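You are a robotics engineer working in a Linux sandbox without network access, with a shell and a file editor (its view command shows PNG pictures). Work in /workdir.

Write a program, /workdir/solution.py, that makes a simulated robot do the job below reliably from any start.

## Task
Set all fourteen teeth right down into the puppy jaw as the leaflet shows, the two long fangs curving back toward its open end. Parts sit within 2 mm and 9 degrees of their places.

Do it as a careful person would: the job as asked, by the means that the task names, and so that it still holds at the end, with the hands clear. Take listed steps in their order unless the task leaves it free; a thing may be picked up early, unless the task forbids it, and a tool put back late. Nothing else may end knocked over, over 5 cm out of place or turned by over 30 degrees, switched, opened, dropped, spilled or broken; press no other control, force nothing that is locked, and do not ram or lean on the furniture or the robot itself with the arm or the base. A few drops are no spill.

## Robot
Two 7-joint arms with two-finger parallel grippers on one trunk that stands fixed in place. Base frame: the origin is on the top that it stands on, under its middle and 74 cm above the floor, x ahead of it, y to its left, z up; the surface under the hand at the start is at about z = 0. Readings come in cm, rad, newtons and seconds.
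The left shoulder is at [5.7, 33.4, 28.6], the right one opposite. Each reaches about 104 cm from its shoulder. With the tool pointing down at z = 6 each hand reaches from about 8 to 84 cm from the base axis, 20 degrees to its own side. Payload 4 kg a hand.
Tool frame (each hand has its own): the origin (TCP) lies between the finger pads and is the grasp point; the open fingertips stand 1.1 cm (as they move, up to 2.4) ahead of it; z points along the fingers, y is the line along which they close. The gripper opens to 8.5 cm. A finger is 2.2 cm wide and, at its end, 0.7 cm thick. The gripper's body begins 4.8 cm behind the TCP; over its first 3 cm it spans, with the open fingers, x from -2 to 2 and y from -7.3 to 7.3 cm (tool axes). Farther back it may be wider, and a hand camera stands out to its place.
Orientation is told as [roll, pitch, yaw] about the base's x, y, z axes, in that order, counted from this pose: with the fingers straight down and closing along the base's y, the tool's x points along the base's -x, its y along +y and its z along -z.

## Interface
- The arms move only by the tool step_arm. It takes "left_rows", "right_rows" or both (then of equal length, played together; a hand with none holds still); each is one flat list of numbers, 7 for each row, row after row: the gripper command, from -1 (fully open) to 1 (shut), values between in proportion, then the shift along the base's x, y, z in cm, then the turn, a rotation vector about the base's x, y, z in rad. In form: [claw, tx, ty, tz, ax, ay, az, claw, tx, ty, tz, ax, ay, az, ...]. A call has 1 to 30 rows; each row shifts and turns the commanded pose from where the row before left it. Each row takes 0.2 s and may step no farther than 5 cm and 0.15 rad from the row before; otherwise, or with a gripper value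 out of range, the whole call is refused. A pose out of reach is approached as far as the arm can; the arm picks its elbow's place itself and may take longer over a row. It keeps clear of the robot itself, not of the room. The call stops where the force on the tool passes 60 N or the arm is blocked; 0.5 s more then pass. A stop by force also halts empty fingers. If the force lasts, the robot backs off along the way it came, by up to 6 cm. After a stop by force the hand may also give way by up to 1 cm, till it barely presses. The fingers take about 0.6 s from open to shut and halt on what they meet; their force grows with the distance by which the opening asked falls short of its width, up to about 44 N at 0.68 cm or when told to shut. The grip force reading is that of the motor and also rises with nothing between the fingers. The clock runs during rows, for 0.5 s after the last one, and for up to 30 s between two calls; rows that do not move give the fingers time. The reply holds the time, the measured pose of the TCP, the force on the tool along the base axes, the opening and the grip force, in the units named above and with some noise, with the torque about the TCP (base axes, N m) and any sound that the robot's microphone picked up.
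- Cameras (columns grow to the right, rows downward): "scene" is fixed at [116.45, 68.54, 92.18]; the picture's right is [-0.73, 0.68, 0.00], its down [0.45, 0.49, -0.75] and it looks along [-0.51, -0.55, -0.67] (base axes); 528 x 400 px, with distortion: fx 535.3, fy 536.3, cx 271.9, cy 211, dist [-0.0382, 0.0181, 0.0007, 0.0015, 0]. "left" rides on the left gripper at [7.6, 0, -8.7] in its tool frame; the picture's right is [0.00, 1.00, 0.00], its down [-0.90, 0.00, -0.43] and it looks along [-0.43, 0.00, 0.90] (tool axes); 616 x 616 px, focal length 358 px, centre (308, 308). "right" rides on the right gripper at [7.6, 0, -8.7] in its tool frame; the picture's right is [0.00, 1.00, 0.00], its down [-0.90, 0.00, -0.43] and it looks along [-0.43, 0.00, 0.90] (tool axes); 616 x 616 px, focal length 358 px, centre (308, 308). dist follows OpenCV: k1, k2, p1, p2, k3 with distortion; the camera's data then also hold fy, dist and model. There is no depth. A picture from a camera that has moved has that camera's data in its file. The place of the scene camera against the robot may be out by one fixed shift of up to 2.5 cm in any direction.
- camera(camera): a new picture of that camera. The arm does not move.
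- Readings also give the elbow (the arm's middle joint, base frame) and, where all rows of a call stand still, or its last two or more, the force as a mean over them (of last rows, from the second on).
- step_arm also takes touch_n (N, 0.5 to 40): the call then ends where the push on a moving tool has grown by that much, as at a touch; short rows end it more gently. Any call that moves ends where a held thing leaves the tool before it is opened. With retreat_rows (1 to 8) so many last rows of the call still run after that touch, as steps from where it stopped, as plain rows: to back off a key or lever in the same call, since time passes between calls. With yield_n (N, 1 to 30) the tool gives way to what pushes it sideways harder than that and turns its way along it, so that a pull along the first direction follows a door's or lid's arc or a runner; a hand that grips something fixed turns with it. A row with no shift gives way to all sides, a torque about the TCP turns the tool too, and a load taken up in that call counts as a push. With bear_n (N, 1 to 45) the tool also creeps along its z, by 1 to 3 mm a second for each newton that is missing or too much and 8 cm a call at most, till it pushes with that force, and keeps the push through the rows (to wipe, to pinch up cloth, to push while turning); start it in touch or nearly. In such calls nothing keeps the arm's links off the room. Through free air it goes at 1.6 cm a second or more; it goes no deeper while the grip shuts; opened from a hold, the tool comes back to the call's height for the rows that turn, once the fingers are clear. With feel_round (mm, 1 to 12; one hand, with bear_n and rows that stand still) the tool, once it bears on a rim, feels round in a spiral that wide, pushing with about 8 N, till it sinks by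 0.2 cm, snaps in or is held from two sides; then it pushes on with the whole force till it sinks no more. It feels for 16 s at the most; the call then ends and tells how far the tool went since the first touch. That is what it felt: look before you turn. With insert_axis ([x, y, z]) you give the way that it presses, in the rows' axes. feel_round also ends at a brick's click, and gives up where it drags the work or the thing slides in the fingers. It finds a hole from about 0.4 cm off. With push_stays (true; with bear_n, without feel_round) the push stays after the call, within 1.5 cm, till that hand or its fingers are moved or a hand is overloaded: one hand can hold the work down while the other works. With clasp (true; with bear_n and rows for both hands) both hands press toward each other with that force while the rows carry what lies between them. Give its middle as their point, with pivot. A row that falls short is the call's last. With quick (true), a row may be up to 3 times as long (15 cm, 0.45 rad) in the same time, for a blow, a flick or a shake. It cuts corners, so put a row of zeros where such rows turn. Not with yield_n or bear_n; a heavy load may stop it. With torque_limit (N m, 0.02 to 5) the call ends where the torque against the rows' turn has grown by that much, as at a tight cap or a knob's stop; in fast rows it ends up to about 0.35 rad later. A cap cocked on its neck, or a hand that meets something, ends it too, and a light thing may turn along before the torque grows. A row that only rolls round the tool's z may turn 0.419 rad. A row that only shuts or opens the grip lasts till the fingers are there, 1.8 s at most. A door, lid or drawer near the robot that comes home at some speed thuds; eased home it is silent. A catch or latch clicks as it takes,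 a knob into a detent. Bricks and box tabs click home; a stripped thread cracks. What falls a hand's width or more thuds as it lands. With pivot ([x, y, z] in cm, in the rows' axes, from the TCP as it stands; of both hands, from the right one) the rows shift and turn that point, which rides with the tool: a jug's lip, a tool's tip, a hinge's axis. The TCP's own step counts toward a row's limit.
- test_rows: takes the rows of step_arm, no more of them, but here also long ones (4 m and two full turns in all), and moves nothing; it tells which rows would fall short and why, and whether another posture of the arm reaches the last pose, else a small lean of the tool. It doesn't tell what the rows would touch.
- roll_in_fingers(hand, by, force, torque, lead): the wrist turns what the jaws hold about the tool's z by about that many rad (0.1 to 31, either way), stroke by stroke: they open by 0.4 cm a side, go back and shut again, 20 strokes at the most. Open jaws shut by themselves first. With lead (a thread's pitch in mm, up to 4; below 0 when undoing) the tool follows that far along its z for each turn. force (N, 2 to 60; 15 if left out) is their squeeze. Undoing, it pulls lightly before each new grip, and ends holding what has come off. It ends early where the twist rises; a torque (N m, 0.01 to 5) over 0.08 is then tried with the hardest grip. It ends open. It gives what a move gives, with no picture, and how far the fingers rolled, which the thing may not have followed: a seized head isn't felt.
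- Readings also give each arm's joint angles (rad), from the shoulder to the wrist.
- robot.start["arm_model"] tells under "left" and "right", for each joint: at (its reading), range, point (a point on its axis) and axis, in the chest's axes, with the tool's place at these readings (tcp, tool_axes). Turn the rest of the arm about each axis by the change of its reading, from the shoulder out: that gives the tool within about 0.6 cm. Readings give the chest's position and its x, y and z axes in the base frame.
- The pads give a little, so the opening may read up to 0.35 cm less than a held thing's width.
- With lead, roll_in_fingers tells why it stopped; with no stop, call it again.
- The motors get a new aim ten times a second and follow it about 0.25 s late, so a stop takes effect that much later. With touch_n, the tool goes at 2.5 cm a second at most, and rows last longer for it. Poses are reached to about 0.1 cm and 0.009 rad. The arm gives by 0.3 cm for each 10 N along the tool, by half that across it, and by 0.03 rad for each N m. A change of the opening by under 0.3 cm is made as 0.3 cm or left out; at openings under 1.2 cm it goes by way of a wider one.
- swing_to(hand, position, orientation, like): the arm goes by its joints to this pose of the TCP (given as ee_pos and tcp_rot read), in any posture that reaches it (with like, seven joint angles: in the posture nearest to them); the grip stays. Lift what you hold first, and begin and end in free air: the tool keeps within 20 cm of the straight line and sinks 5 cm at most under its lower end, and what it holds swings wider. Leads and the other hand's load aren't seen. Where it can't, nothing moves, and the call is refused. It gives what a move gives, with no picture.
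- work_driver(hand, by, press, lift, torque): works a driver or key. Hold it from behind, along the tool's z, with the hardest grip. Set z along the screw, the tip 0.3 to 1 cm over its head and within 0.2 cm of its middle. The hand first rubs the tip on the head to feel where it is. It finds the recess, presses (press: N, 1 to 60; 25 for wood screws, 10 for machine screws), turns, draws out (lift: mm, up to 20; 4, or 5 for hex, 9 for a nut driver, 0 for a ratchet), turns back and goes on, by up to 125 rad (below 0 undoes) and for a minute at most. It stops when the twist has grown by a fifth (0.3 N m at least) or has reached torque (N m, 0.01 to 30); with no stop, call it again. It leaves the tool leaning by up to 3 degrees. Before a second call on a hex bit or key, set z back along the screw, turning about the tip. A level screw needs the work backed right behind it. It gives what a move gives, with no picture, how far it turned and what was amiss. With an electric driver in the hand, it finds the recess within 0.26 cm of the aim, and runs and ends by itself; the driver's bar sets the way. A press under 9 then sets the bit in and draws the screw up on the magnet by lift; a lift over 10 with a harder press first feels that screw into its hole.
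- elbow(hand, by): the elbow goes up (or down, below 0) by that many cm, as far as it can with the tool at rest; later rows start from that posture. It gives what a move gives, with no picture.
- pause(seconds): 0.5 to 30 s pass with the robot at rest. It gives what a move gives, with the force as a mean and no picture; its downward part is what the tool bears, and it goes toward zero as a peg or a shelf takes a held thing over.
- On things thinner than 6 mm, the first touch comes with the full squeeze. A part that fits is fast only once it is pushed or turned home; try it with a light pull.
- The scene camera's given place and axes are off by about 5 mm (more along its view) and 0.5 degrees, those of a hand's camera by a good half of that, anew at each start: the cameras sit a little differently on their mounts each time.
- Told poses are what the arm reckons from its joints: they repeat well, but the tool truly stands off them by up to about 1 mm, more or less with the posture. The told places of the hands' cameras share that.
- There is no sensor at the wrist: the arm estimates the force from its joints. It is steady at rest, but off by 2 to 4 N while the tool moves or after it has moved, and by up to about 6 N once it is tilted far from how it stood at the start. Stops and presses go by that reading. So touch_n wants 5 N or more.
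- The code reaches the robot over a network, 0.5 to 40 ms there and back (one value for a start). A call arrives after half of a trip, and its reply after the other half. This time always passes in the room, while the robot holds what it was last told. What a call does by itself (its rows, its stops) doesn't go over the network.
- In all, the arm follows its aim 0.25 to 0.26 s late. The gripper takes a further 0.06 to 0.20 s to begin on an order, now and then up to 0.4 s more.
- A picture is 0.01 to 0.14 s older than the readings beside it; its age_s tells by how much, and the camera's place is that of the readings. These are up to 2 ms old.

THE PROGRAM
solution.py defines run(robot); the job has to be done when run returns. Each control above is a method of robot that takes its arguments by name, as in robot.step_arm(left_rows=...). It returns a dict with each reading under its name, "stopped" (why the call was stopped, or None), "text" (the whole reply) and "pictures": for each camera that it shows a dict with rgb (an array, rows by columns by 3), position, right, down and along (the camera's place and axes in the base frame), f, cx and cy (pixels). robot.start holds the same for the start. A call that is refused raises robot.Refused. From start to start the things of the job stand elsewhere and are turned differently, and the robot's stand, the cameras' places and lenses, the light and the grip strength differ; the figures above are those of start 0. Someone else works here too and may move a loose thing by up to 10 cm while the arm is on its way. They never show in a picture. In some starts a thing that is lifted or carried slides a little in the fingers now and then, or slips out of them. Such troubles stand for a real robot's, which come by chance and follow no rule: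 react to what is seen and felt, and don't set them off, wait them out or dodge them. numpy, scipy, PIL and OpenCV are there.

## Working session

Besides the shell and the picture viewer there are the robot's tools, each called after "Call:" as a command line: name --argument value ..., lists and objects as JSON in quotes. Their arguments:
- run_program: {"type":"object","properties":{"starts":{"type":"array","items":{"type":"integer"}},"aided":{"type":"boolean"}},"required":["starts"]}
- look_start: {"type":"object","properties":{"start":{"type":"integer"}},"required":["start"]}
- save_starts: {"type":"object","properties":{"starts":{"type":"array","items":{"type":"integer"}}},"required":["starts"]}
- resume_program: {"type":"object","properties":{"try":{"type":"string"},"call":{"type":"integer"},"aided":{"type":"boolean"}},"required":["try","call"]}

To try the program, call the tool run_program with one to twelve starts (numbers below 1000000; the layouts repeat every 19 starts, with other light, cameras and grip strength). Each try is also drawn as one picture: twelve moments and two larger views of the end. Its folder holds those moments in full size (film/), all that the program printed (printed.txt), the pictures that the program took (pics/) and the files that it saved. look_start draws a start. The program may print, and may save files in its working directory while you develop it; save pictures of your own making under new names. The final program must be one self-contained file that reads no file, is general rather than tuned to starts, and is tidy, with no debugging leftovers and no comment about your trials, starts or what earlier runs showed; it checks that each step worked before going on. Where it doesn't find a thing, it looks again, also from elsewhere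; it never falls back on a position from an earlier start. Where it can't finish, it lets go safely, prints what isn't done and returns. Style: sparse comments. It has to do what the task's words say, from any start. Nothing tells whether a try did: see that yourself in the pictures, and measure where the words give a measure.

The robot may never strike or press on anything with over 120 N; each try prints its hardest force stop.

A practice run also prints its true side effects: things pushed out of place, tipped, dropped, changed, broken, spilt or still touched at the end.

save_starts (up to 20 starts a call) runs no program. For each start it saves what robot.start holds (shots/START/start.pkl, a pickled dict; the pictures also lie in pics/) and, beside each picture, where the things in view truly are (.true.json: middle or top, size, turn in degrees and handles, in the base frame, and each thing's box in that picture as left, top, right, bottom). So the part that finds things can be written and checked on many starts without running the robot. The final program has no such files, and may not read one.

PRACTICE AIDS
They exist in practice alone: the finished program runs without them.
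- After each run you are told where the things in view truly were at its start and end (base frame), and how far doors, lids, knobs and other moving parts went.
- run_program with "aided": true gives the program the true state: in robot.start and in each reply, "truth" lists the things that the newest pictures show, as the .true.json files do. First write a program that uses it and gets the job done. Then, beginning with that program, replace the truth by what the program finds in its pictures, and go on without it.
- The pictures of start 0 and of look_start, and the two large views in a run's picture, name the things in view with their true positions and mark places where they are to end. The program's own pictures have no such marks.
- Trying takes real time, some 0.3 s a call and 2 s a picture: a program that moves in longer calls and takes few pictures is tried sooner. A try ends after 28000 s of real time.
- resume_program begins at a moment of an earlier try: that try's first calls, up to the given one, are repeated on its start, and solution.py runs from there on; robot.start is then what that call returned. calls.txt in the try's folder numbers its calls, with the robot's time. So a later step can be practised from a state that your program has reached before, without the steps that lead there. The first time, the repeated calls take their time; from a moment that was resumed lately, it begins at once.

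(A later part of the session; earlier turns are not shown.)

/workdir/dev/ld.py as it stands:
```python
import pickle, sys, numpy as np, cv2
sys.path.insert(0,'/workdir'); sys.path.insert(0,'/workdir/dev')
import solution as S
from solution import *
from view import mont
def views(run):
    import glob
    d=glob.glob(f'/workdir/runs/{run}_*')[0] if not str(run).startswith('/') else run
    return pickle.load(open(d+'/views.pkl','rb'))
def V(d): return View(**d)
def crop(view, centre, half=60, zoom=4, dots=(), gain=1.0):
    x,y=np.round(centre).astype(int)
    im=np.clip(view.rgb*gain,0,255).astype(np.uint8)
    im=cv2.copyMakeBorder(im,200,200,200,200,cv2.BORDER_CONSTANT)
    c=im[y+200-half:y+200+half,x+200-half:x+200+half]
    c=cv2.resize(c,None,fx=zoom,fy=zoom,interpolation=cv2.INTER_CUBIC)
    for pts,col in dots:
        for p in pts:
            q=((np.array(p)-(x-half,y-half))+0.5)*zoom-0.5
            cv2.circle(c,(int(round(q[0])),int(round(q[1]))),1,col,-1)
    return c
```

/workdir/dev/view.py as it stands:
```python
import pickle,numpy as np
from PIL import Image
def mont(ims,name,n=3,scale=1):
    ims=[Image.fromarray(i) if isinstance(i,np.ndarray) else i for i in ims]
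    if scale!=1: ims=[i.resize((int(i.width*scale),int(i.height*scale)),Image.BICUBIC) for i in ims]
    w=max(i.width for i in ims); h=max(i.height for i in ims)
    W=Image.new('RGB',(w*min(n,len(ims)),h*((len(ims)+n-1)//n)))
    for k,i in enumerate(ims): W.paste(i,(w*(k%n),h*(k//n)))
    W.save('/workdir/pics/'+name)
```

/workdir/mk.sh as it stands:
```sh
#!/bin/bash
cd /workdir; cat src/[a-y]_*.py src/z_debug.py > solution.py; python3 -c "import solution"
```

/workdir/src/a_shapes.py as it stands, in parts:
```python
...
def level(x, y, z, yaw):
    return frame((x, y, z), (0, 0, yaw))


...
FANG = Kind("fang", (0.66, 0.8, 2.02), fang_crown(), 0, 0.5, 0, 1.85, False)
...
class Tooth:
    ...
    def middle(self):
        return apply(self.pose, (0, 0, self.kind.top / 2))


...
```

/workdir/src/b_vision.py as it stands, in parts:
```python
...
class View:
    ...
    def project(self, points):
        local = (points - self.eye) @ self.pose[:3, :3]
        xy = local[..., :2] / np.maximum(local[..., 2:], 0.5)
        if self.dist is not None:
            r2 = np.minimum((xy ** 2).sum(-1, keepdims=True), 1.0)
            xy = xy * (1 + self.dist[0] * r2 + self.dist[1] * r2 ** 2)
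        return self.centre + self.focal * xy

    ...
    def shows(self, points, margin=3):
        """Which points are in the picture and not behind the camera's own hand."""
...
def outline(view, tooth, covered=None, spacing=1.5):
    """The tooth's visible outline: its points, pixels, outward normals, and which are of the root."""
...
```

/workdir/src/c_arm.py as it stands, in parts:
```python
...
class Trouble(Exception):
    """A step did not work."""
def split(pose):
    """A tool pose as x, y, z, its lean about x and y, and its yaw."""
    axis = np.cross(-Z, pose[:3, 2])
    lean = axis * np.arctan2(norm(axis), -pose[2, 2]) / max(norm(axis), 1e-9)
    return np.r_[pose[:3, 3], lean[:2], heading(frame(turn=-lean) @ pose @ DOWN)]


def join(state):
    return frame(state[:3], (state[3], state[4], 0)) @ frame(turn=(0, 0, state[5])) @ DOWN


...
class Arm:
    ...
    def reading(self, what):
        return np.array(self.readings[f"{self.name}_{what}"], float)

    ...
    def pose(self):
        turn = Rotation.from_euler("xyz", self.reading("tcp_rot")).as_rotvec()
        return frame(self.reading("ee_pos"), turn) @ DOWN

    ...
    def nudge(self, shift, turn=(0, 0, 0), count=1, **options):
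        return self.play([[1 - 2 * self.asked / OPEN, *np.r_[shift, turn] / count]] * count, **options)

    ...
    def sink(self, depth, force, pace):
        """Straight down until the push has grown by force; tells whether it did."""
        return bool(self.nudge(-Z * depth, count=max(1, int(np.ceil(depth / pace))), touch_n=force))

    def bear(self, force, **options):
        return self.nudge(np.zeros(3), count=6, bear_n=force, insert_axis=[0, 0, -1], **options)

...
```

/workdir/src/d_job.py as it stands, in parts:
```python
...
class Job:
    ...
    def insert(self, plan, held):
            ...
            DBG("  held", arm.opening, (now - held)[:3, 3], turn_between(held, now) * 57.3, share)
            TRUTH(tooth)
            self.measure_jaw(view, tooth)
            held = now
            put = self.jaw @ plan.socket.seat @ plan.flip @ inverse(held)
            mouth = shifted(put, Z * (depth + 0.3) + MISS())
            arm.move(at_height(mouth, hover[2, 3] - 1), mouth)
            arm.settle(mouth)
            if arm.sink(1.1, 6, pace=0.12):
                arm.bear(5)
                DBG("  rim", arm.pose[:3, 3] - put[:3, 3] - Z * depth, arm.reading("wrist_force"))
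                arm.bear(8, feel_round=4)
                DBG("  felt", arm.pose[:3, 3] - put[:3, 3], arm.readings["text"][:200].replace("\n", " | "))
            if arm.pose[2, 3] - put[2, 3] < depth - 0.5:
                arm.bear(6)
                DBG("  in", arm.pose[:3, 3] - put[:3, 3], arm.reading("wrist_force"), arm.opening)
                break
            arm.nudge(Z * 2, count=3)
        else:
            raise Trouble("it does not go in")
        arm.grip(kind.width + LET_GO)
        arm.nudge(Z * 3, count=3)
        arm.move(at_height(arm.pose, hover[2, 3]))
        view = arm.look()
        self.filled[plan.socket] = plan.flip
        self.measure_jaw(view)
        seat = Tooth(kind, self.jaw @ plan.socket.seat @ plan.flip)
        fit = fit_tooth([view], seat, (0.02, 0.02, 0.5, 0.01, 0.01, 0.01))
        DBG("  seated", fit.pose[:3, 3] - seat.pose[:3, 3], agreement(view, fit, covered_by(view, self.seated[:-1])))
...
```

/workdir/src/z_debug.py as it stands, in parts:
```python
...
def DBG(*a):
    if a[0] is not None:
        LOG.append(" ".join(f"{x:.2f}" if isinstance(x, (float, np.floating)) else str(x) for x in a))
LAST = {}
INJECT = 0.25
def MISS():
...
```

```bash
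cd /workdir; for s in 1 2 3 4; do echo "== $s"; python3 - <<E
import re
t=open('runs/010_start$s/log.txt').read()
for blk in re.split(r'\n(?=(?:large|medium|small|incisor|fang)[a-z ]* (?:left|right))',t)[1:]:
    f=lambda p:' '.join(re.sub(r'\s+',' ',m) for m in re.findall(p,blk))
    print(blk.split()[0][:3],f(r'held \S+ (\[.*?\] \[.*?\] \S+)'),'T',f(r'truth-est (\[.*?\])'),'rim',f(r'rim (\[.*?\])'),'in',f(r' in (\[.*?\])'),'seat',f(r'seated \[.*?(\S+ *\] \S+)'),f('(!!.*)'))
E
done
```

```text
== 1
lar [-0.03 0.07 0.07] [-0.48 -0.18 -0.74] 0.84 T [0.11 0.04 0.04] rim [-0.16 0.16 -0.05] in [-0.11 -0.04 -0.05] seat 0.12] 0.91 
lar [ 0.05 -0.02 0.04] [-0.2 -0.03 -0.11] 0.87 T [-0.09 -0.04 -0.04] rim [ 0.1 -0.26 -0.02] in [-0.06 -0.07 -0.02] seat 0.11] 0.92 
med [ 0.01 -0.04 0.04] [-0.43 -0.44 0.34] 0.79 T [-0.03 -0.07 -0.04] rim [ 0.18 0.16 -0.03] in [-0.32 -0.01 1.05] seat 0.07] 0.50 
med [-0.05 -0.01 0.05] [ 0.27 -0.93 -0.07] 0.88 T [ 0.09 -0.02 -0.01] rim  in [-0.05 -0.05 0.28] seat 0.07] 0.88 
sma [ 0.01 -0.02 -0.01] [ 0.53 -0.14 -0.05] 0.88 T [ 0.1 -0.03 0.01] rim [ 0.26 -0.13 -0.06] in [-0.05 -0.14 -0.15] seat 0.11] 0.90 
sma [-0.1 -0.03 0.03] [-0.63 -0.72 0.3 ] 0.88 T [-0.05 -0. -0.02] rim [-0.02 0.23 0.06] in [-0.03 0.01 0.05] seat 0.14] 0.94 
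inc [ 0.09 0. -0.01] [ 0.57 1.12 -0.06] 0.85 T [-0.01 -0.04 -0.02] rim [-0.08 -0.3 0.04] in [ 0.04 -0.02 0.05] seat 0.03] 0.93 
inc [ 0.03 0.04 -0.01] [ 0.87 0.68 -0.05] 0.83 T [-0.05 -0.09 -0.05] rim [ 0.26 -0.01 0. ] in [-0.08 0.07 0. ] seat 0.01] 0.91 
inc [-0.08 0.03 0.07] [-0.72 -1.14 0.01] 0.87 T [0.13 0.07 0.08] rim [-0.14 0.15 -0.07] in [-0.09 0. -0.06] seat 0.06] 0.93 
inc [ 0.04 -0.04 -0.01] [-1.76 0.87 0.17] 0.66 T [ 0.11 0.04 -0.04] rim [ 0.17 -0.19 -0.02] in [-0.01 0.06 -0.15] seat -0.06] 0.92 
inc [ 0.03 -0.05 0.01] [-0.5 -0.76 0.09] 0.52 T [0.02 0.04 0.07] rim [ 0.16 0.3 -0.07] in [ 0.15 -0.03 -0.06] seat 0.08] 0.87 
inc [-0.01 -0.03 0.03] [-1.69 -1. -0.03] 0.85 T [ 0.1 -0.06 0.08] rim [-0.17 -0.09 -0.07] in [ 0. 0.06 -0.06] seat -0.12] 0.91 
fan [0.03 0.05 0.12] [-0.19 -1.45 0.15] 0.80 T [-0.09 -0.03 -0.16] rim [ 0.38 -0.05 0.03] in [ 0.04 -0.06 0.09] seat 0.12] 0.92 
fan [-0.01 0. 0.04] [ 0.13 0.15 -0.06] 0.90 T [-0.03 -0.02 0.04] rim [-0.05 0.2 -0.12] in [-0. 0.07 -0.09] seat 0.04] 0.98 
== 2
lar [0.02 0.01 0.02] [ 0.08 -0.03 0.12] 0.87 T [0.02 0.04 0.02] rim  in [-0.08 0.05 0.35] seat 0.06] 0.90 
lar [0.02 0.06 0.02] [ 0.52 0.35 -0.1 ] 0.83 T [-0.02 -0.01 -0.01] rim [ 0.08 -0.27 0.02] in [-0.05 0.06 0.02] seat 0.07] 0.87 
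med [ 0.05 -0.04 0.1 ] [-0.53 0.3 -0.32] 0.72 T [-0.03 -0.01 -0. ] rim [ 0.06 0.08 -0.98] in [-0.12 0.05 -0. ] seat -0.04] 0.87 
med [-0.02 0.03 0.02] [-0.67 0.55 0.36] 0.81 T [ 0.03 -0.06 0.05] rim [-0.25 -0.09 -0.01] in [0.44 0.11 0.93] seat 0.36] 0.67 
sma [-0. -0.01 0.02] [ 0.77 -0.14 -0.01] 0.89 T [-0.04 -0.02 0.04] rim [ 0.21 -0.11 -0.03] in [-0.09 -0.05 0. ] seat 0.09] 0.80 
sma [ 0.02 -0.02 0.04] [ 0.39 -0.63 0.22] 0.82 T [ 0.04 -0.02 -0.04] rim [-0.03 0.28 0.03] in [-0.06 0.01 0.04] seat 0.12] 0.86 
inc [-0.09 0.05 0.01] [-0.92 0.29 0.12] 0.44 T [-0.06 -0.03 -0.01] rim [-0.08 -0.17 -0. ] in [ 0.19 -0.1 0.01] seat 0.06] 0.96 
inc [ 0.03 -0.09 0. ] [-0.82 -0.48 0.07] 0.64 T [ 0.1 -0.04 0.01] rim [0.26 0.08 0.03] in [0.01 0.09 0.01] seat -0.03] 0.90 
inc [ 0.06 -0.08 0.01] [ 0.09 -0.59 0.02] 0.77 T [ 0.06 -0.01 0.04] rim  in [-0.07 0.05 0.21] seat -0. ] 0.87 
inc [-0.02 -0.05 -0.02] [ 0.48 0.26 -0.1 ] 0.88 T [ 0.04 -0.06 0.01] rim [ 0.19 -0.29 -0.03] in [ 0.02 0.11 -0.02] seat 0.08] 0.87 
inc [ 0.03 -0.02 -0.01] [ 0.26 0.24 -0.03] 0.87 T [ 0.06 -0.01 0.03] rim [ 0.13 0.2 -0. ] in [-0.04 -0.01 -0.01] seat -0.01] 0.91 
inc [-0.02 -0.05 0.02] [-0.2 -0.51 -0.09] 0.84 T [0.05 0.02 0.1 ] rim [-0.22 -0.16 -0.07] in [-0.13 0.12 -0.04] seat 0.07] 0.90 
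fan [-0.04 0.04 0.02] [-0.06 0.55 0.15] 0.85 T [ 0.04 -0.03 0.06] rim [ 0.26 -0.15 -0.03] in [-0.02 -0.06 -0.03] seat 0.11] 0.88 
fan [-0.02 -0.04 0.04] [0.04 0.25 0.02] 0.83 T [-0.05 -0. -0.04] rim  in [-0.06 0.04 0.33] seat 0.03] 0.88 
== 3
lar [-0.05 0.06 0.06] [-0.06 -0.33 -0.49] 0.78 T [0.07 0.04 0.04] rim [-0.14 0.16 -0.06] in [-0.03 0.01 -0.07] seat -0.02] 0.90 
lar [-0.02 0.07 0.06] [-0.7 -0.39 -1.07] 0.85 T [0.04 0.08 0.05] rim [ 0.07 -0.21 -0.08] in [-0.11 -0.06 -0.06] seat 0.04] 0.97 
med [-0.06 -0. 0.08] [-0.67 -0.19 -0.1 ] 0.81 T [0.03 0.07 0.03] rim [ 0.18 0.13 -0.13] in [-0.07 -0.08 -0.11] seat 0.04] 0.93 
med [-0.12 -0.05 0.04] [ 1.36 -1.24 -0.2 ] 0.80 [-0.3 0.05 -0.05] [ 0. -7.02 -0.02] 0.68 T [0.02 0.04 0.01] [0.05 0.09 0.08] rim [-0.2 -0.05 -0.02] [ 0.17 -0.12 -0.61] in [ 0.01 -0.03 0.02] seat -0.01] 0.87 
sma [-0.02 0.01 0.04] [-0.37 -0.24 0.23] 0.74 T [0.07 0.06 0.08] rim [-0.03 0.18 -0.06] in [ 0.03 0.1 -0.08] seat 0.02] 0.81 
sma [ 0.03 -0.01 0.06] [ 0.7 -0.39 -0.35] 0.84 T [-0.07 0.12 -0.1 ] rim [-0.04 -0.08 -0.41] in [ 0.1 -0.02 0.07] seat -0.04] 0.79 
inc [-0.02 -0.12 0.03] [-0.04 -1.09 -0.08] 0.79 T [0.06 0.1 0.05] rim [ 0.31 0.09 -0.04] in [-0.06 0.04 -0.07] seat -0.04] 0.93 
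inc [-0.01 -0.08 0.02] [-0.04 -1.24 0.08] 0.75 T [0.02 0.03 0.07] rim [-0.21 0.13 -0.02] in [-0.05 0.06 -0. ] seat -0.01] 0.98 
inc [-0.06 -0.08 0.05] [-0.23 -1.01 0.07] 0.75 T [-0.01 0.09 0.06] rim [ 0.2 -0.21 -0.01] in [-0.16 -0.32 0.86] seat 0.08] 0.96 
inc [-0.07 -0.06 0.04] [-0.31 -1.47 0.07] 0.70 T [0.07 0.08 0.02] rim [ 0.09 0.24 -0.07] in [-0.07 -0.18 0.6 ] seat 0.05] 0.96 
inc [-0.07 -0.04 0.03] [-1.23 -1.84 0.23] 0.74 T [-0.02 0.03 -0.02] rim  in [-0.05 -0.01 0.41] seat 0.04] 0.92 
inc [-0.05 0.07 0.02] [-1.09 0.24 0.15] 0.71 T [0.07 0.13 0.03] rim [0.25 0.01 0.01] in [ 0.06 -0.01 0.03] seat 0.02] 0.96 
fan [-0.08 0.01 0.02] [ 0.01 -0.08 0.17] 0.87 T [-0.07 0.12 0.05] rim  in [-0.05 0.03 0.11] seat 0.1 ] 0.73 
fan [-0.09 -0.03 0.07] [-0.24 -1.13 0.03] 0.79 T [-0.03 0.07 -0.01] rim [ 0. -0.29 0.04] in [0.01 0.06 0.04] seat 0.01] 0.89 
== 4
lar [-0.06 0.06 0.01] [-0.09 0.56 -0.31] 0.79 T [-0.01 0. 0. ] rim  in [-0.05 0.05 0.73] seat -0.02] 0.91 
lar [-0.03 -0.03 0.01] [-0.52 -0.16 0.15] 0.84 T [ 0.01 -0.11 0.05] rim [ 0.05 -0.23 -0.03] in [-0.09 0.03 -0.06] seat 0.02] 0.90 
med [-0.01 -0.04 0.03] [-1.47 -0.19 0.2 ] 0.82 [-0.04 0. 0. ] [-0.3 0.05 -0.18] 0.88 T [ 0.09 -0.08 0.1 ] [ 0.1 -0.11 0.13] rim [ 0.22 0.27 -0.05] in [-0.15 -0.03 0.13] seat 0.05] 0.84 
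med [-0. 0.01 0.05] [-0.69 -0.02 -0.17] 0.88 T [ 0.03 -0.03 0.02] rim [ 0.24 -0.16 -0.02] in [ 0.04 0.07 -0.04] seat -0.06] 0.91 
sma [ 0.02 -0.02 0. ] [ 0.13 0.4 -0. ] 0.78 T [-0.04 0.03 0.03] rim [-0.07 0.27 -0.01] in [-0.4 0.12 0.91] seat 0.03] 0.87 
sma [-0.01 -0.03 0. ] [0.12 0.21 0.38] 0.83 T [-0.02 -0.06 0.04] rim [-0.08 -0.24 -0. ] in [-0.02 0.01 -0.01] seat 0.12] 0.87 
inc [-0. -0.02 0. ] [ 0.64 0.31 -0.11] 0.82 T [0.03 0.04 0.02] rim [ 0.3 0.11 -0. ] in [0.01 0.12 0.04] seat 0.04] 0.93 
inc [-0.08 -0.11 -0. ] [ 0.51 0.55 -0.05] 0.72 T [-0.02 -0.05 0.05] rim [-0.19 0.12 -0.01] in [-0.05 0.05 -0.03] seat -0.01] 0.92 
inc [ 0.09 -0.05 0.01] [-0.82 0.48 0.08] 0.85 T [-0.1 0.01 0.01] rim [ 0.08 -0.25 0.02] in [-0.06 0.01 -0.05] seat 0.06] 0.89 
inc [-0.01 0.03 0. ] [-0.43 0.17 0.05] 0.83 T [-0.05 -0.05 0.06] rim [ 0.08 0.1 -0.21] in [ 0.06 0.04 -0.06] seat 0.05] 0.93 
inc [0.03 0.06 0.04] [ 0.42 -1.55 -0.1 ] 0.89 T [ 0.03 -0.12 0.01] rim  in [-0.04 -0.05 0.17] seat -0.01] 0.93 
inc [-0.08 0.02 0.04] [-0.25 -2.02 0.03] 0.91 T [ 0. -0.11 0.01] rim [ 0.29 -0.07 -0.06] in [-0.09 -0.02 -0.11] seat 0.] 0.79 
fan [-0.08 0.05 -0. ] [ 0.09 -0.18 0.02] 0.89 T [-0.05 -0.09 0.04] rim [-0.1 0.22 0.01] in [-0.09 0.07 0.05] seat 0.1 ] 0.88 
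fan [-0.1 -0.06 0.06] [ 0.1 -0.4 -0.25] 0.92 T [-0.03 -0.02 0.04] rim [-0.01 -0.23 -0.06] in [-0.11 0.04 -0.09] seat 0.24] 0.82 
```

```bash
cd /workdir; python3 - <<'E'
s=open('src/d_job.py').read()
a=s.index("            if arm.sink(1.1, 6, pace=0.12):"); b=s.index("        else:\n            raise Trouble(\"it does not go in\")")
s=s[:a]+'''            if not arm.sink(1.1, 6, pace=0.12):
                arm.sink(depth - 0.6, 6, pace=0.3)
            arm.bear(5)
            DBG("  in", arm.pose[:3, 3] - put[:3, 3], arm.reading("wrist_force"), arm.opening)
            if arm.pose[2, 3] - put[2, 3] < depth - 0.8:
                break
            arm.nudge(Z * 2, count=3)
'''+s[b:]
open('src/d_job.py','w').write(s)
E
sed -i 's/^INJECT = 0.25/INJECT = 0/' src/z_debug.py; ./mk.sh
cat > dev/tab.py <<'E'
import re,sys,glob
for d in sys.argv[1:]:
  for d in sorted(glob.glob(f'/workdir/runs/{d}')):
    print('==',d[14:])
    t=open(d+'/log.txt').read()
    for blk in re.split(r'\n(?=(?:large|medium|small|incisor|fang)[a-z ]* (?:left|right))',t)[1:]:
        f=lambda p:' '.join(re.sub(r'\s+',' ',m) for m in re.findall(p,blk))
        nums=lambda p:[float(x) for x in re.findall(r'-?\d+\.?\d*',f(p))]
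        h=nums(r'held \S+ (\[.*?\] \[.*?\] \S+)'); i=nums(r' in (\[.*?\])'); se=nums(r'seated \[.*?(\S+ *\] \S+)')
        ok=len(h)==7 and max(map(abs,h[:3]))<0.15 and max(map(abs,h[3:6]))<2.5 and h[6]>0.6 and len(i)==3 and abs(i[2])<0.25 and len(se)==2 and abs(se[0])<0.2 and se[1]>0.72 and 'TROUBLE' not in blk and '!!' not in blk
        if not ok: print(blk.split()[0][:3],f(r'view (\d+)'),f(r'held (\S+ \[.*?\] \[.*?\] \S+)'),'T',f(r'truth-est (\[.*?\])'),'in',f(r' in (\[.*?\])'),'seat',f(r'seated \[.*?(\S+ *\] \S+)'),f('(!!.*)'),f('(TROUBLE.*)'))
    print(len(re.findall('\ntray|  tray',t)),'tray',t.count('seated'),'seated',open(d+'/printed.txt').read()[-300:].strip())
E
```

```text
(no output)
```

Call:
run_program --starts '[5,6,7,8,9,10,11,12]' --aided true

```text
start 5: the program ran to its end; ended at 390 s after 304 calls; force stops 0; side effects: none; picture: runs/011_start5/film.png
truly, at the start (base frame, cm): puppy jaw middle [60.7, 27.1, 2.2], turned 46.0 degrees; incisor tooth middle [37.8, 5.1, 2.6], turned 35.0 degrees; incisor tooth middle [43.2, 18.1, 2.6], turned 35.0 degrees; incisor tooth middle [47.0, 2.4, 2.6], turned 35.0 degrees; canine tooth middle [38.2, 14.8, 4.1], turned 35.0 degrees; small cheek tooth middle [42.1, -1.0, 2.6], turned 35.0 degrees; medium cheek tooth middle [47.5, 12.0, 2.8], turned 35.0 degrees; large cheek tooth middle [42.6, 8.5, 2.9], turned 35.0 degrees; incisor tooth middle [77.7, 32.9, 2.6], turned 42.0 degrees; incisor tooth middle [77.1, 42.4, 2.6], turned 42.0 degrees; incisor tooth middle [76.5, 52.0, 2.6], turned 42.0 degrees; canine tooth middle [86.5, 41.0, 4.1], turned 42.0 degrees; small cheek tooth middle [67.6, 44.0, 2.6], turned 42.0 degrees; medium cheek tooth middle [82.2, 36.9,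 2.8], turned 42.0 degrees; large cheek tooth middle [81.6, 46.5, 2.9], turned 42.0 degrees; puppy jaw leaflet middle [38.6, 49.5, 13.3], turned 40.0 degrees
truly, at the end (base frame, cm): puppy jaw middle [60.7, 27.1, 2.2], turned 46.0 degrees; incisor tooth middle [67.3, 19.7, 4.7], turned 46.0 degrees; incisor tooth middle [64.5, 18.0, 4.7], turned 46.0 degrees; incisor tooth middle [66.0, 18.7, 4.7], turned 46.0 degrees; canine tooth middle [61.4, 18.6, 5.8], turned 46.0 degrees; small cheek tooth middle [58.3, 21.8, 4.7], turned 47.0 degrees; medium cheek tooth middle [55.1, 24.1, 4.9], turned 46.0 degrees; large cheek tooth middle [51.0, 27.0, 5.0], turned 46.0 degrees; incisor tooth middle [68.4, 20.8, 4.7], turned 45.0 degrees; incisor tooth middle [69.3, 22.1, 4.7], turned 45.0 degrees; incisor tooth middle [70.0, 23.6, 4.7], turned -134.0 degrees; canine tooth middle [86.5, 41.0, 4.1], turned 42.0 degrees; small cheek tooth middle [66.0, 29.7, 4.7], turned 46.0 degrees; medium cheek tooth middle [63.5, 32.9, 4.9], turned 46.0 degrees; large cheek tooth middle [60.5, 36.8, 5.0], turned 46.0 degrees; puppy jaw leaflet middle [38.6, 49.5, 13.3], turned 40.0 degrees
the fang is not where it was
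the fang is not where it was

start 6: the program ran to its end; ended at 442 s after 343 calls; force stops 0; side effects: none; picture: runs/011_start6/film.png
truly, at the start (base frame, cm): puppy jaw middle [38.7, 4.2, 2.2], turned -24.0 degrees; incisor tooth middle [62.3, -18.4, 2.6], turned 140.0 degrees; incisor tooth middle [48.2, -16.4, 2.6], turned 140.0 degrees; incisor tooth middle [62.5, -8.8, 2.6], turned 140.0 degrees; canine tooth middle [52.7, -20.4, 4.1], turned 140.0 degrees; small cheek tooth middle [67.1, -12.6, 2.6], turned 140.0 degrees; medium cheek tooth middle [53.1, -10.7, 2.8], turned 140.0 degrees; large cheek tooth middle [57.7, -14.5, 2.9], turned 140.0 degrees; incisor tooth middle [30.3, 23.9, 2.6], turned 135.0 degrees; incisor tooth middle [20.8, 22.8, 2.6], turned 135.0 degrees; incisor tooth middle [11.2, 21.6, 2.6], turned 135.0 degrees; canine tooth middle [21.7, 32.2, 4.1], turned 135.0 degrees; small cheek tooth middle [19.8, 13.2, 2.6], turned 135.0 degrees; medium cheek tooth middle [26.1, 28.1, 2.8], turned 135.0 degrees; large cheek tooth middle [16.5, 27.0, 2.9], turned 135.0 degrees; puppy jaw leaflet middle [25.6, -23.8, 13.3], turned 138.0 degrees
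truly, at the end (base frame, cm): puppy jaw middle [38.8, 4.2, 2.2], turned -24.0 degrees; incisor tooth middle [35.5, -5.1, 4.7], turned 156.0 degrees; incisor tooth middle [38.7, -5.6, 4.7], turned 157.0 degrees; incisor tooth middle [37.1, -5.5, 4.7], turned 156.0 degrees; canine tooth middle [41.3, -3.9, 5.8], turned -24.0 degrees; small cheek tooth middle [43.0, 0.2, 4.7], turned 156.0 degrees; medium cheek tooth middle [45.1, 3.7, 4.9], turned 157.0 degrees; large cheek tooth middle [47.8, 7.9, 5.0], turned 157.0 degrees; incisor tooth middle [32.7, -3.6, 4.7], turned 157.0 degrees; incisor tooth middle [34.1, -4.5, 4.7], turned 156.0 degrees; incisor tooth middle [31.6, -2.5, 4.7], turned 156.0 degrees; canine tooth middle [31.1, 0.6, 5.8], turned -23.0 degrees; small cheek tooth middle [33.0, 4.6, 4.7], turned 157.0 degrees; medium cheek tooth middle [34.0, 8.5, 4.9], turned 157.0 degrees; large cheek tooth middle [35.3, 13.3, 5.0], turned 156.0 degrees; puppy jaw leaflet middle [25.6, -23.8, 13.3], turned 138.0 degrees

start 7: the program ran to its end; ended at 471 s after 342 calls; force stops 0; side effects: none; picture: runs/011_start7/film.png
truly, at the start (base frame, cm): puppy jaw middle [50.9, 7.5, 2.2], turned 99.0 degrees; incisor tooth middle [50.3, -25.7, 2.6], turned 92.0 degrees; incisor tooth middle [42.3, -14.1, 2.6], turned 92.0 degrees; incisor tooth middle [57.6, -19.4, 2.6], turned 92.0 degrees; canine tooth middle [42.4, -20.1, 4.1], turned 92.0 degrees; small cheek tooth middle [57.8, -25.4, 2.6], turned 92.0 degrees; medium cheek tooth middle [49.8, -13.7, 2.8], turned 92.0 degrees; large cheek tooth middle [50.1, -19.7, 2.9], turned 92.0 degrees; incisor tooth middle [53.2, 29.3, 2.6], turned 95.0 degrees; incisor tooth middle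 [45.2, 34.6, 2.6], turned 95.0 degrees; incisor tooth middle [37.2, 39.9, 2.6], turned 95.0 degrees; canine tooth middle [52.0, 41.2, 4.1], turned 95.0 degrees; small cheek tooth middle [38.3, 28.0, 2.6], turned 95.0 degrees; medium cheek tooth middle [52.7, 35.3, 2.8], turned 95.0 degrees; large cheek tooth middle [44.7, 40.6, 2.9], turned 95.0 degrees; puppy jaw parts tray middle [50.1, -19.7, 0.8], turned 92.0 degrees
truly, at the end (base frame, cm): puppy jaw middle [50.9, 7.5, 2.2], turned 99.0 degrees; incisor tooth middle [60.4, 5.1, 4.7], turned 99.0 degrees; incisor tooth middle [60.1, 11.3, 4.7], turned 99.0 degrees; incisor tooth middle [60.8, 6.7, 4.7], turned 99.0 degrees; canine tooth middle [58.1, 3.0, 5.8], turned 99.0 degrees; small cheek tooth middle [53.7, 2.4, 4.7], turned 100.0 degrees; medium cheek tooth middle [49.9, 1.2, 4.9], turned 99.0 degrees; large cheek tooth middle [45.1, -0.3, 5.0], turned 99.0 degrees; incisor tooth middle [59.3, 12.7, 4.7], turned 99.0 degrees; incisor tooth middle [60.5, 9.8, 4.7], turned 99.0 degrees; incisor tooth middle [60.8, 8.3, 4.7], turned 99.0 degrees; canine tooth middle [56.4, 14.1, 5.8], turned 99.0 degrees; small cheek tooth middle [52.0, 13.3, 4.7], turned 98.0 degrees; medium cheek tooth middle [48.0, 13.2, 4.9], turned 99.0 degrees; large cheek tooth middle [43.0, 13.2, 5.0], turned 99.0 degrees; teal t-shirt middle [46.6, -54.6, 4.6], its own corners (two of the hem, then the upper outer ends) [[50.9, -44.8, 0.2], [49.0, -48.0, 0.1], [42.6, -45.0, 3.0], [44.1, -45.0, 0.4]], the middle of its top edge [44.5, -60.5, 7.9], 13% lying open

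start 8: the program ran to its end; ended at 472 s after 342 calls; force stops 0; side effects: none; picture: runs/011_start8/film.png
truly, at the start (base frame, cm): puppy jaw middle [48.0, 3.9, 2.2], turned 93.0 degrees; incisor tooth middle [45.1, -26.8, 2.6], turned 95.0 degrees; incisor tooth middle [36.6, -15.4, 2.6], turned 95.0 degrees; incisor tooth middle [52.1, -20.2, 2.6], turned 95.0 degrees; canine tooth middle [36.9, -21.4, 4.1], turned 95.0 degrees; small cheek tooth middle [52.6, -26.1, 2.6], turned 95.0 degrees; medium cheek tooth middle [44.1, -14.8, 2.8], turned 95.0 degrees; large cheek tooth middle [44.6, -20.8, 2.9], turned 95.0 degrees; incisor tooth middle [57.9, 26.0, 2.6], turned 94.0 degrees; incisor tooth middle [50.0, 31.4, 2.6], turned 94.0 degrees; incisor tooth middle [42.1, 36.8, 2.6], turned 94.0 degrees; canine tooth middle [56.8, 38.0, 4.1], turned 94.0 degrees; small cheek tooth middle [43.0, 24.9, 2.6], turned 94.0 degrees; medium cheek tooth middle [57.5, 32.0, 2.8], turned 94.0 degrees; large cheek tooth middle [49.5, 37.4, 2.9], turned 94.0 degrees; puppy jaw parts tray middle [50.0, 31.4, 0.8], turned 94.0 degrees
truly, at the end (base frame, cm): puppy jaw middle [48.0, 3.9, 2.2], turned 93.0 degrees; incisor tooth middle [57.4, 0.6, 4.7], turned 93.0 degrees; incisor tooth middle [57.8, 5.3, 4.7], turned 93.0 degrees; incisor tooth middle [57.8, 2.1, 4.7], turned 94.0 degrees; canine tooth middle [54.8, -1.3, 5.8], turned 94.0 degrees; small cheek tooth middle [50.3, -1.4, 4.7], turned 93.0 degrees; medium cheek tooth middle [46.4, -2.4, 4.9], turned 93.0 degrees; large cheek tooth middle [41.6, -3.3, 5.0], turned 94.0 degrees; incisor tooth middle [56.8, 8.4, 4.7], turned 93.0 degrees; incisor tooth middle [57.5, 6.8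, 4.7], turned 93.0 degrees; incisor tooth middle [57.9, 3.7, 4.7], turned 93.0 degrees; canine tooth middle [54.1, 9.8, 5.8], turned 93.0 degrees; small cheek tooth middle [49.6, 9.5, 4.7], turned 93.0 degrees; medium cheek tooth middle [45.7, 9.9, 4.9], turned 93.0 degrees; large cheek tooth middle [40.7, 10.3, 5.0], turned 93.0 degrees; teal t-shirt middle [46.6, -54.6, 4.6], its own corners (two of the hem, then the upper outer ends) [[50.9, -44.8, 0.2], [49.0, -48.0, 0.1], [42.6, -45.0, 3.0], [44.1, -45.0, 0.4]], the middle of its top edge [44.5, -60.5, 7.9], 13% lying open

start 9: the program ran to its end; ended at 470 s after 341 calls; force stops 0; side effects: none; picture: runs/011_start9/film.png
truly, at the start (base frame, cm): puppy jaw middle [50.5, -2.9, 2.2], turned 89.0 degrees; incisor tooth middle [46.1, -35.8, 2.6], turned 101.0 degrees; incisor tooth middle [36.5, -25.4, 2.6], turned 101.0 degrees; incisor tooth middle [52.4, -28.5, 2.6], turned 101.0 degrees; canine tooth middle [37.5, -31.3, 4.1], turned 101.0 degrees; small cheek tooth middle [53.5, -34.4, 2.6], turned 101.0 degrees; medium cheek tooth middle [43.9, -24.0, 2.8], turned 101.0 degrees; large cheek tooth middle [45.0, -29.9, 2.9], turned 101.0 degrees; incisor tooth middle [55.1, 19.2, 2.6], turned 84.0 degrees; incisor tooth middle [48.3, 26.0, 2.6], turned 84.0 degrees; incisor tooth middle [41.5, 32.8, 2.6], turned 84.0 degrees; canine tooth middle [56.2, 31.2, 4.1], turned 84.0 degrees; small cheek tooth middle [40.2, 20.9, 2.6], turned 84.0 degrees; medium cheek tooth middle [55.7, 25.2, 2.8], turned 84.0 degrees; large cheek tooth middle [48.9, 32.0, 2.9], turned 84.0 degrees; puppy jaw parts tray middle [48.3, 26.0, 0.8], turned 84.0 degrees
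truly, at the end (base frame, cm): puppy jaw middle [50.5, -2.9, 2.2], turned 89.0 degrees; incisor tooth middle [60.5, -3.8, 4.7], turned 89.0 degrees; incisor tooth middle [60.2, -5.4, 4.7], turned 89.0 degrees; incisor tooth middle [59.6, -7.0, 4.7], turned 89.0 degrees; canine tooth middle [56.9, -8.6, 5.8], turned 89.0 degrees; small cheek tooth middle [52.5, -8.4, 4.7], turned 90.0 degrees; medium cheek tooth middle [48.5, -9.0, 4.9], turned 90.0 degrees; large cheek tooth middle [43.6, -9.6, 5.0], turned 89.0 degrees; incisor tooth middle [60.5, -2.3, 4.7], turned 89.0 degrees; incisor tooth middle [60.3, -0.7, 4.7], turned 89.0 degrees; incisor tooth middle [59.7, 0.9, 4.7], turned 89.0 degrees; canine tooth middle [57.0, 2.6, 5.8], turned 89.0 degrees; small cheek tooth middle [52.6, 2.6, 4.7], turned 90.0 degrees; medium cheek tooth middle [48.6, 3.2, 4.9], turned 89.0 degrees; large cheek tooth middle [43.8, 3.9, 5.0], turned 89.0 degrees; teal t-shirt middle [46.6, -64.6, 4.6], its own corners (two of the hem, then the upper outer ends) [[50.9, -54.8, 0.2], [49.0, -58.0, 0.1], [42.6, -55.0, 3.0], [44.1, -55.0, 0.4]], the middle of its top edge [44.5, -70.5, 7.9], 13% lying open

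start 10: the program ran to its end; ended at 488 s after 357 calls; force stops 0; side effects: none; picture: runs/011_start10/film.png
truly, at the start (base frame, cm): puppy jaw middle [53.4, -5.7, 2.2], turned 99.0 degrees; incisor tooth middle [51.0, -36.5, 2.6], turned 93.0 degrees; incisor tooth middle [42.9, -25.0, 2.6], turned 93.0 degrees; incisor tooth middle [58.2, -30.1, 2.6], turned 93.0 degrees; canine tooth middle [43.0, -31.0, 4.1], turned 93.0 degrees; small cheek tooth middle [58.5, -36.1, 2.6], turned 93.0 degrees; medium cheek tooth middle [50.4, -24.6, 2.8], turned 93.0 degrees; large cheek tooth middle [50.7, -30.5, 2.9], turned 93.0 degrees; incisor tooth middle [55.9, 17.4, 2.6], turned 91.0 degrees; incisor tooth middle [48.2, 23.2, 2.6], turned 91.0 degrees; incisor tooth middle [40.6, 29.0, 2.6], turned 91.0 degrees; canine tooth middle [55.4, 29.4, 4.1], turned 91.0 degrees; small cheek tooth middle [40.9, 17.0, 2.6], turned 91.0 degrees; medium cheek tooth middle [55.7, 23.4, 2.8], turned 91.0 degrees; large cheek tooth middle [48.1, 29.2, 2.9], turned 91.0 degrees; puppy jaw leaflet middle [19.7, -3.0, 13.3], turned 90.0 degrees
truly, at the end (base frame, cm): puppy jaw middle [53.4, -5.7, 2.2], turned 99.0 degrees; incisor tooth middle [63.4, -4.9, 4.7], turned 99.0 degrees; incisor tooth middle [63.4, -6.5, 4.7], turned 99.0 degrees; incisor tooth middle [63.1, -8.1, 4.7], turned 99.0 degrees; canine tooth middle [61.0, -10.1, 5.8], turned -81.0 degrees; small cheek tooth middle [56.3, -10.8, 4.7], turned 99.0 degrees; medium cheek tooth middle [52.4, -12.1, 4.9], turned 99.0 degrees; large cheek tooth middle [47.7, -13.4, 5.0], turned 99.0 degrees; incisor tooth middle [63.1, -3.4, 4.7], turned 99.0 degrees; incisor tooth middle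 [62.6, -1.9, 4.7], turned 99.0 degrees; incisor tooth middle [61.9, -0.4, 4.7], turned 99.0 degrees; canine tooth middle [58.9, 0.8, 5.8], turned 99.0 degrees; small cheek tooth middle [54.5, 0.0, 4.7], turned 99.0 degrees; medium cheek tooth middle [50.5, 0.0, 4.9], turned 99.0 degrees; large cheek tooth middle [45.6, 0.0, 5.0], turned 99.0 degrees; teal t-shirt middle [46.6, -64.6, 4.6], its own corners (two of the hem, then the upper outer ends) [[50.9, -54.8, 0.2], [49.0, -58.0, 0.1], [42.6, -55.0, 3.0], [44.1, -55.0, 0.4]], the middle of its top edge [44.5, -70.5, 7.9], 13% lying open

start 11: the program ran to its end; ended at 59 s after 35 calls; force stops 0; side effects: none; picture: runs/011_start11/film.png
truly, at the start (base frame, cm): puppy jaw middle [53.9, 6.2, 2.2], turned -84.0 degrees; incisor tooth middle [48.8, -23.7, 2.6], turned 95.0 degrees; incisor tooth middle [40.2, -12.5, 2.6], turned 95.0 degrees; incisor tooth middle [55.7, -17.0, 2.6], turned 95.0 degrees; canine tooth middle [40.6, -18.5, 4.1], turned 95.0 degrees; small cheek tooth middle [56.3, -23.0, 2.6], turned 95.0 degrees; medium cheek tooth middle [47.7, -11.8, 2.8], turned 95.0 degrees; large cheek tooth middle [48.3, -17.7, 2.9], turned 95.0 degrees; incisor tooth middle [57.4, 30.4, 2.6], turned 109.0 degrees; incisor tooth middle [48.4, 33.7, 2.6], turned 109.0 degrees; incisor tooth middle [39.3, 37.0, 2.6], turned 109.0 degrees; canine tooth middle [53.4, 41.7, 4.1], turned 109.0 degrees; small cheek tooth middle [43.2, 25.6, 2.6], turned 109.0 degrees; medium cheek tooth middle [55.5, 36.1, 2.8], turned 109.0 degrees; large cheek tooth middle [46.4, 39.4, 2.9], turned 109.0 degrees; puppy jaw parts tray middle [48.4, 33.7, 0.8], turned 109.0 degrees
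truly, at the end (base frame, cm): puppy jaw middle [53.9, 6.2, 2.2], turned -84.0 degrees; incisor tooth middle [48.8, -23.7, 2.6], turned 95.0 degrees; incisor tooth middle [40.2, -12.5, 2.6], turned 95.0 degrees; incisor tooth middle [55.7, -17.0, 2.6], turned 95.0 degrees; canine tooth middle [40.6, -18.5, 4.1], turned 95.0 degrees; small cheek tooth middle [56.3, -23.0, 2.6], turned 95.0 degrees; medium cheek tooth middle [47.7, -11.8, 2.8], turned 95.0 degrees; large cheek tooth middle [48.3, -17.7, 2.9], turned 95.0 degrees; incisor tooth middle [57.4, 30.4, 2.6], turned 109.0 degrees; incisor tooth middle [48.4, 33.7, 2.6], turned 109.0 degrees; incisor tooth middle [39.3, 37.0, 2.6], turned 109.0 degrees; canine tooth middle [53.4, 41.7, 4.1], turned 109.0 degrees; small cheek tooth middle [43.2, 25.6, 2.6], turned 109.0 degrees; medium cheek tooth middle [55.5, 36.1, 2.8], turned 109.0 degrees; large cheek tooth middle [46.4, 39.4, 2.9], turned 109.0 degrees; puppy jaw parts tray middle [48.4, 33.7, 0.8], turned 109.0 degrees
Traceback (most recent call last):
  File "solution.py", line 1224, in run
    _run(Spy())
    ~~~~^^^^^^^
  File "solution.py", line 1171, in run
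    job.work()
    ~~~~~~~~^^
  File "solution.py", line 1148, in work
    self.survey(tray)
    ~~~~~~~~~~~^^^^^^
  File "solution.py", line 982, in survey
    for arm in self.nearest_first(tray[:3, 3]):
                                  ~~~~^^^^^^^
TypeError: 'NoneType' object is not subscriptable

start 12: the program ran to its end; ended at 436 s after 338 calls; force stops 0; side effects: none; picture: runs/011_start12/film.png
truly, at the start (base frame, cm): puppy jaw middle [50.6, 7.6, 2.2], turned 90.0 degrees; incisor tooth middle [45.9, -23.8, 2.6], turned 91.0 degrees; incisor tooth middle [38.2, -11.9, 2.6], turned 91.0 degrees; incisor tooth middle [53.3, -17.6, 2.6], turned 91.0 degrees; canine tooth middle [38.2, -17.9, 4.1], turned 91.0 degrees; small cheek tooth middle [53.4, -23.6, 2.6], turned 91.0 degrees; medium cheek tooth middle [45.7, -11.8, 2.8], turned 91.0 degrees; large cheek tooth middle [45.8, -17.8, 2.9], turned 91.0 degrees; incisor tooth middle [55.6, 27.4, 2.6], turned 86.0 degrees; incisor tooth middle [48.6, 33.9, 2.6], turned 86.0 degrees; incisor tooth middle [41.5, 40.5, 2.6], turned 86.0 degrees; canine tooth middle [56.3, 39.4, 4.1], turned 86.0 degrees; small cheek tooth middle [40.7, 28.5, 2.6], turned 86.0 degrees; medium cheek tooth middle [56.0, 33.4, 2.8], turned 86.0 degrees; large cheek tooth middle [49.0, 39.9, 2.9], turned 86.0 degrees; puppy jaw parts tray middle [45.8, -17.8, 0.8], turned 91.0 degrees
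truly, at the end (base frame, cm): puppy jaw middle [50.6, 7.6, 2.2], turned 90.0 degrees; incisor tooth middle [60.2, 5.3, 4.7], turned 90.0 degrees; incisor tooth middle [60.2, 10.0, 4.7], turned 90.0 degrees; incisor tooth middle [60.5, 6.9, 4.7], turned 90.0 degrees; canine tooth middle [57.0, 2.0, 5.8], turned 90.0 degrees; small cheek tooth middle [52.6, 2.1, 4.7], turned 90.0 degrees; medium cheek tooth middle [48.6, 1.5, 4.9], turned 90.0 degrees; large cheek tooth middle [43.7, 0.8, 5.0], turned 90.0 degrees; incisor tooth middle [59.7, 11.5, 4.7], turned 90.0 degrees; incisor tooth middle [60.5, 8.4, 4.7], turned 90.0 degrees; incisor tooth middle [59.7, 3.7, 4.7], turned 90.0 degrees; canine tooth middle [57.0, 13.2, 5.8], turned 90.0 degrees; small cheek tooth middle [52.6, 13.1, 4.7], turned 90.0 degrees; medium cheek tooth middle [48.5, 13.7, 4.9], turned 89.0 degrees; large cheek tooth middle [43.7, 14.4, 5.0], turned 90.0 degrees; teal t-shirt middle [46.6, -54.6, 4.6], its own corners (two of the hem, then the upper outer ends) [[50.9, -44.8, 0.2], [49.0, -48.0, 0.1], [42.6, -45.0, 3.0], [44.1, -45.0, 0.4]], the middle of its top edge [44.5, -60.5, 7.9], 13% lying open
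```

```bash
cd /workdir; python3 dev/tab.py '011_*'
```

```text
== 011_start10
med 24 25 26 27 1.47 [0.13 0.07 0.06] [-0.17 0.23 0.55] 0.70 1.47 [-0.3 -0.01 0.18] [-0.27 -5.12 0.18] 0.65 T [-0.08 -0.01 -0.35] [-0.07 -0.01 -0.17] in [ 0. -0. 1.91] [ 0.08 -0.02 0.23] seat 0.1 ] 0.90  
fan 55 56 57 58 1.83 [0.15 0.1 0.03] [-0.27 -0.55 -0.06] 0.94 1.83 [ 0.07 -0.02 0.02] [0.6 1.14 0.05] 0.94 T [ 0.52 0.04 -0.22] [ 0.47 0.06 -0.22] in [-0.14 0.02 1.35] [-0.09 0.04 0.22] seat 0.22] 1.00  
14 tray 14 seated 
== 011_start11
7 tray 0 seated job.work()
    ~~~~~~~~^^
  File "solution.py", line 1148, in work
    self.survey(tray)
    ~~~~~~~~~~~^^^^^^
  File "solution.py", line 982, in survey
    for arm in self.nearest_first(tray[:3, 3]):
                                  ~~~~^^^^^^^
TypeError: 'NoneType' object is not subscriptable
== 011_start12
14 tray 14 seated 
== 011_start5
lar 14 15 16 1.68 [-0.07 -0.01 -0.02] [ 0.46 -1.57 -0.29] 0.86 T [-0.1 0.04 -0.07] in [-0.02 0.01 0.17] seat -0.8 ] 0.88  
fan 50  T  in  seat   TROUBLE the fang is not where it was
14 tray 13 seated the fang is not where it was
the fang is not where it was
== 011_start6
14 tray 14 seated 
== 011_start7
14 tray 14 seated 
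== 011_start8
med 21 22 23 1.49 [-0.05 -0.02 0.05] [ 1.57 0.13 -0.02] 0.57 T [-0.07 0.02 0.02] in [ 0.02 -0.01 0.01] seat -0.02] 0.87  
sma 30 31 32 1.35 [-0.1 0.04 0.02] [ 1.16 -0.63 0.04] 0.89 T [-0.03 0.05 -0.03] in [ 0.05 -0.01 0.31] seat 0.08] 0.93  
fan 51 52 53 1.85 [ 0.04 -0.04 -0.01] [ 0.26 -0.11 -0.35] 0.56 T [-0.12 -0.08 0.04] in [ 0.05 -0.01 0.05] seat 0.07] 0.94  
14 tray 14 seated 
== 011_start9
14 tray 14 seated 
```

```bash
cd /workdir; grep -h "tray fang" runs/01[01]_*/log.txt | sed 's/.*tray fang//' | tr '\n' ';' | sed 's/  */ /g'; cd dev; cat > h3.py <<'E'
from ld import *
ims=[]
for run,idx,p,yaw in (('/workdir/runs/011_start10',(11,12,13,14,55,58),(43.0,-31.0),93),('/workdir/runs/011_start5',(7,8,9,10,50),(86.5,41.0),42)):
    vs=views(run)
    for i in idx:
        v=V(vs[i]); y=np.radians(yaw)
        t=Tooth(FANG,level(p[0]+0.13*np.sin(y),p[1]-0.13*np.cos(y),0.7,y))
        if i==58: t=Tooth(FANG,level(61-0.13,-10.1,2.38,np.radians(-81)))
        c=v.project(t.middle)
        if not v.shows(t.middle[None])[0] and i<50: continue
        ims.append(crop(v,c,75,2,[(outline(v,t,spacing=5)[1],(0,255,0))]))
ims.append(np.clip(V(views('/workdir/runs/011_start11')[2]).rgb,0,255).astype(np.uint8)[60:360,150:450])
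mont(ims,'h1.png',4,1)
E
python3 h3.py
```

```text
 [55.08 23.66] [0.97, 0.83, 0.63]; [ 41.98 -31.12] [0.89, 0.85, 0.56]; [53.18 41.66] [0.93, 0.76, 0.57]; [ 39.32 -19.04] [0.89, 0.87, 0.58]; [ 37.46 -29.77] [0.91, 0.77, 0.52]; [55.8 25.9] [0.95, 0.79, 0.57]; [ 38.12 -20.47] [0.93, 0.88, 0.56]; [55.69 39.43] [0.95, 0.74, 0.4]; [55.53 29.49] [0.97, 0.77, 0.52]; [ 43.16 -30.96] [0.9, 0.88, 0.55]; [53.53 41.83] [0.96, 0.76, 0.52]; [ 38.39 -17.97] [0.92, 0.89, 0.57]; [56.56 39.29] [0.97, 0.83, 0.56]; [38.32 14.58] [0.89, 0.89, 0.56]; [86.67 40.84] [0.92, 0.69, 0.6]; [ 52.81 -20.15] [0.89, 0.87, 0.55]; [21.72 32.38] [0.95, 0.82, 0.53]; [ 42.58 -19.99] [0.91, 0.88, 0.55]; [52. 41.18] [0.98, 0.81, 0.53]; [57.1 37.91] [0.89, 0.67, 0.58]; [ 37.28 -21.62] [0.9, 0.89, 0.53]; [56.41 31.1 ] [0.97, 0.82, 0.41]; [ 37.69 -31.32] [0.85, 0.84, 0.52];
```

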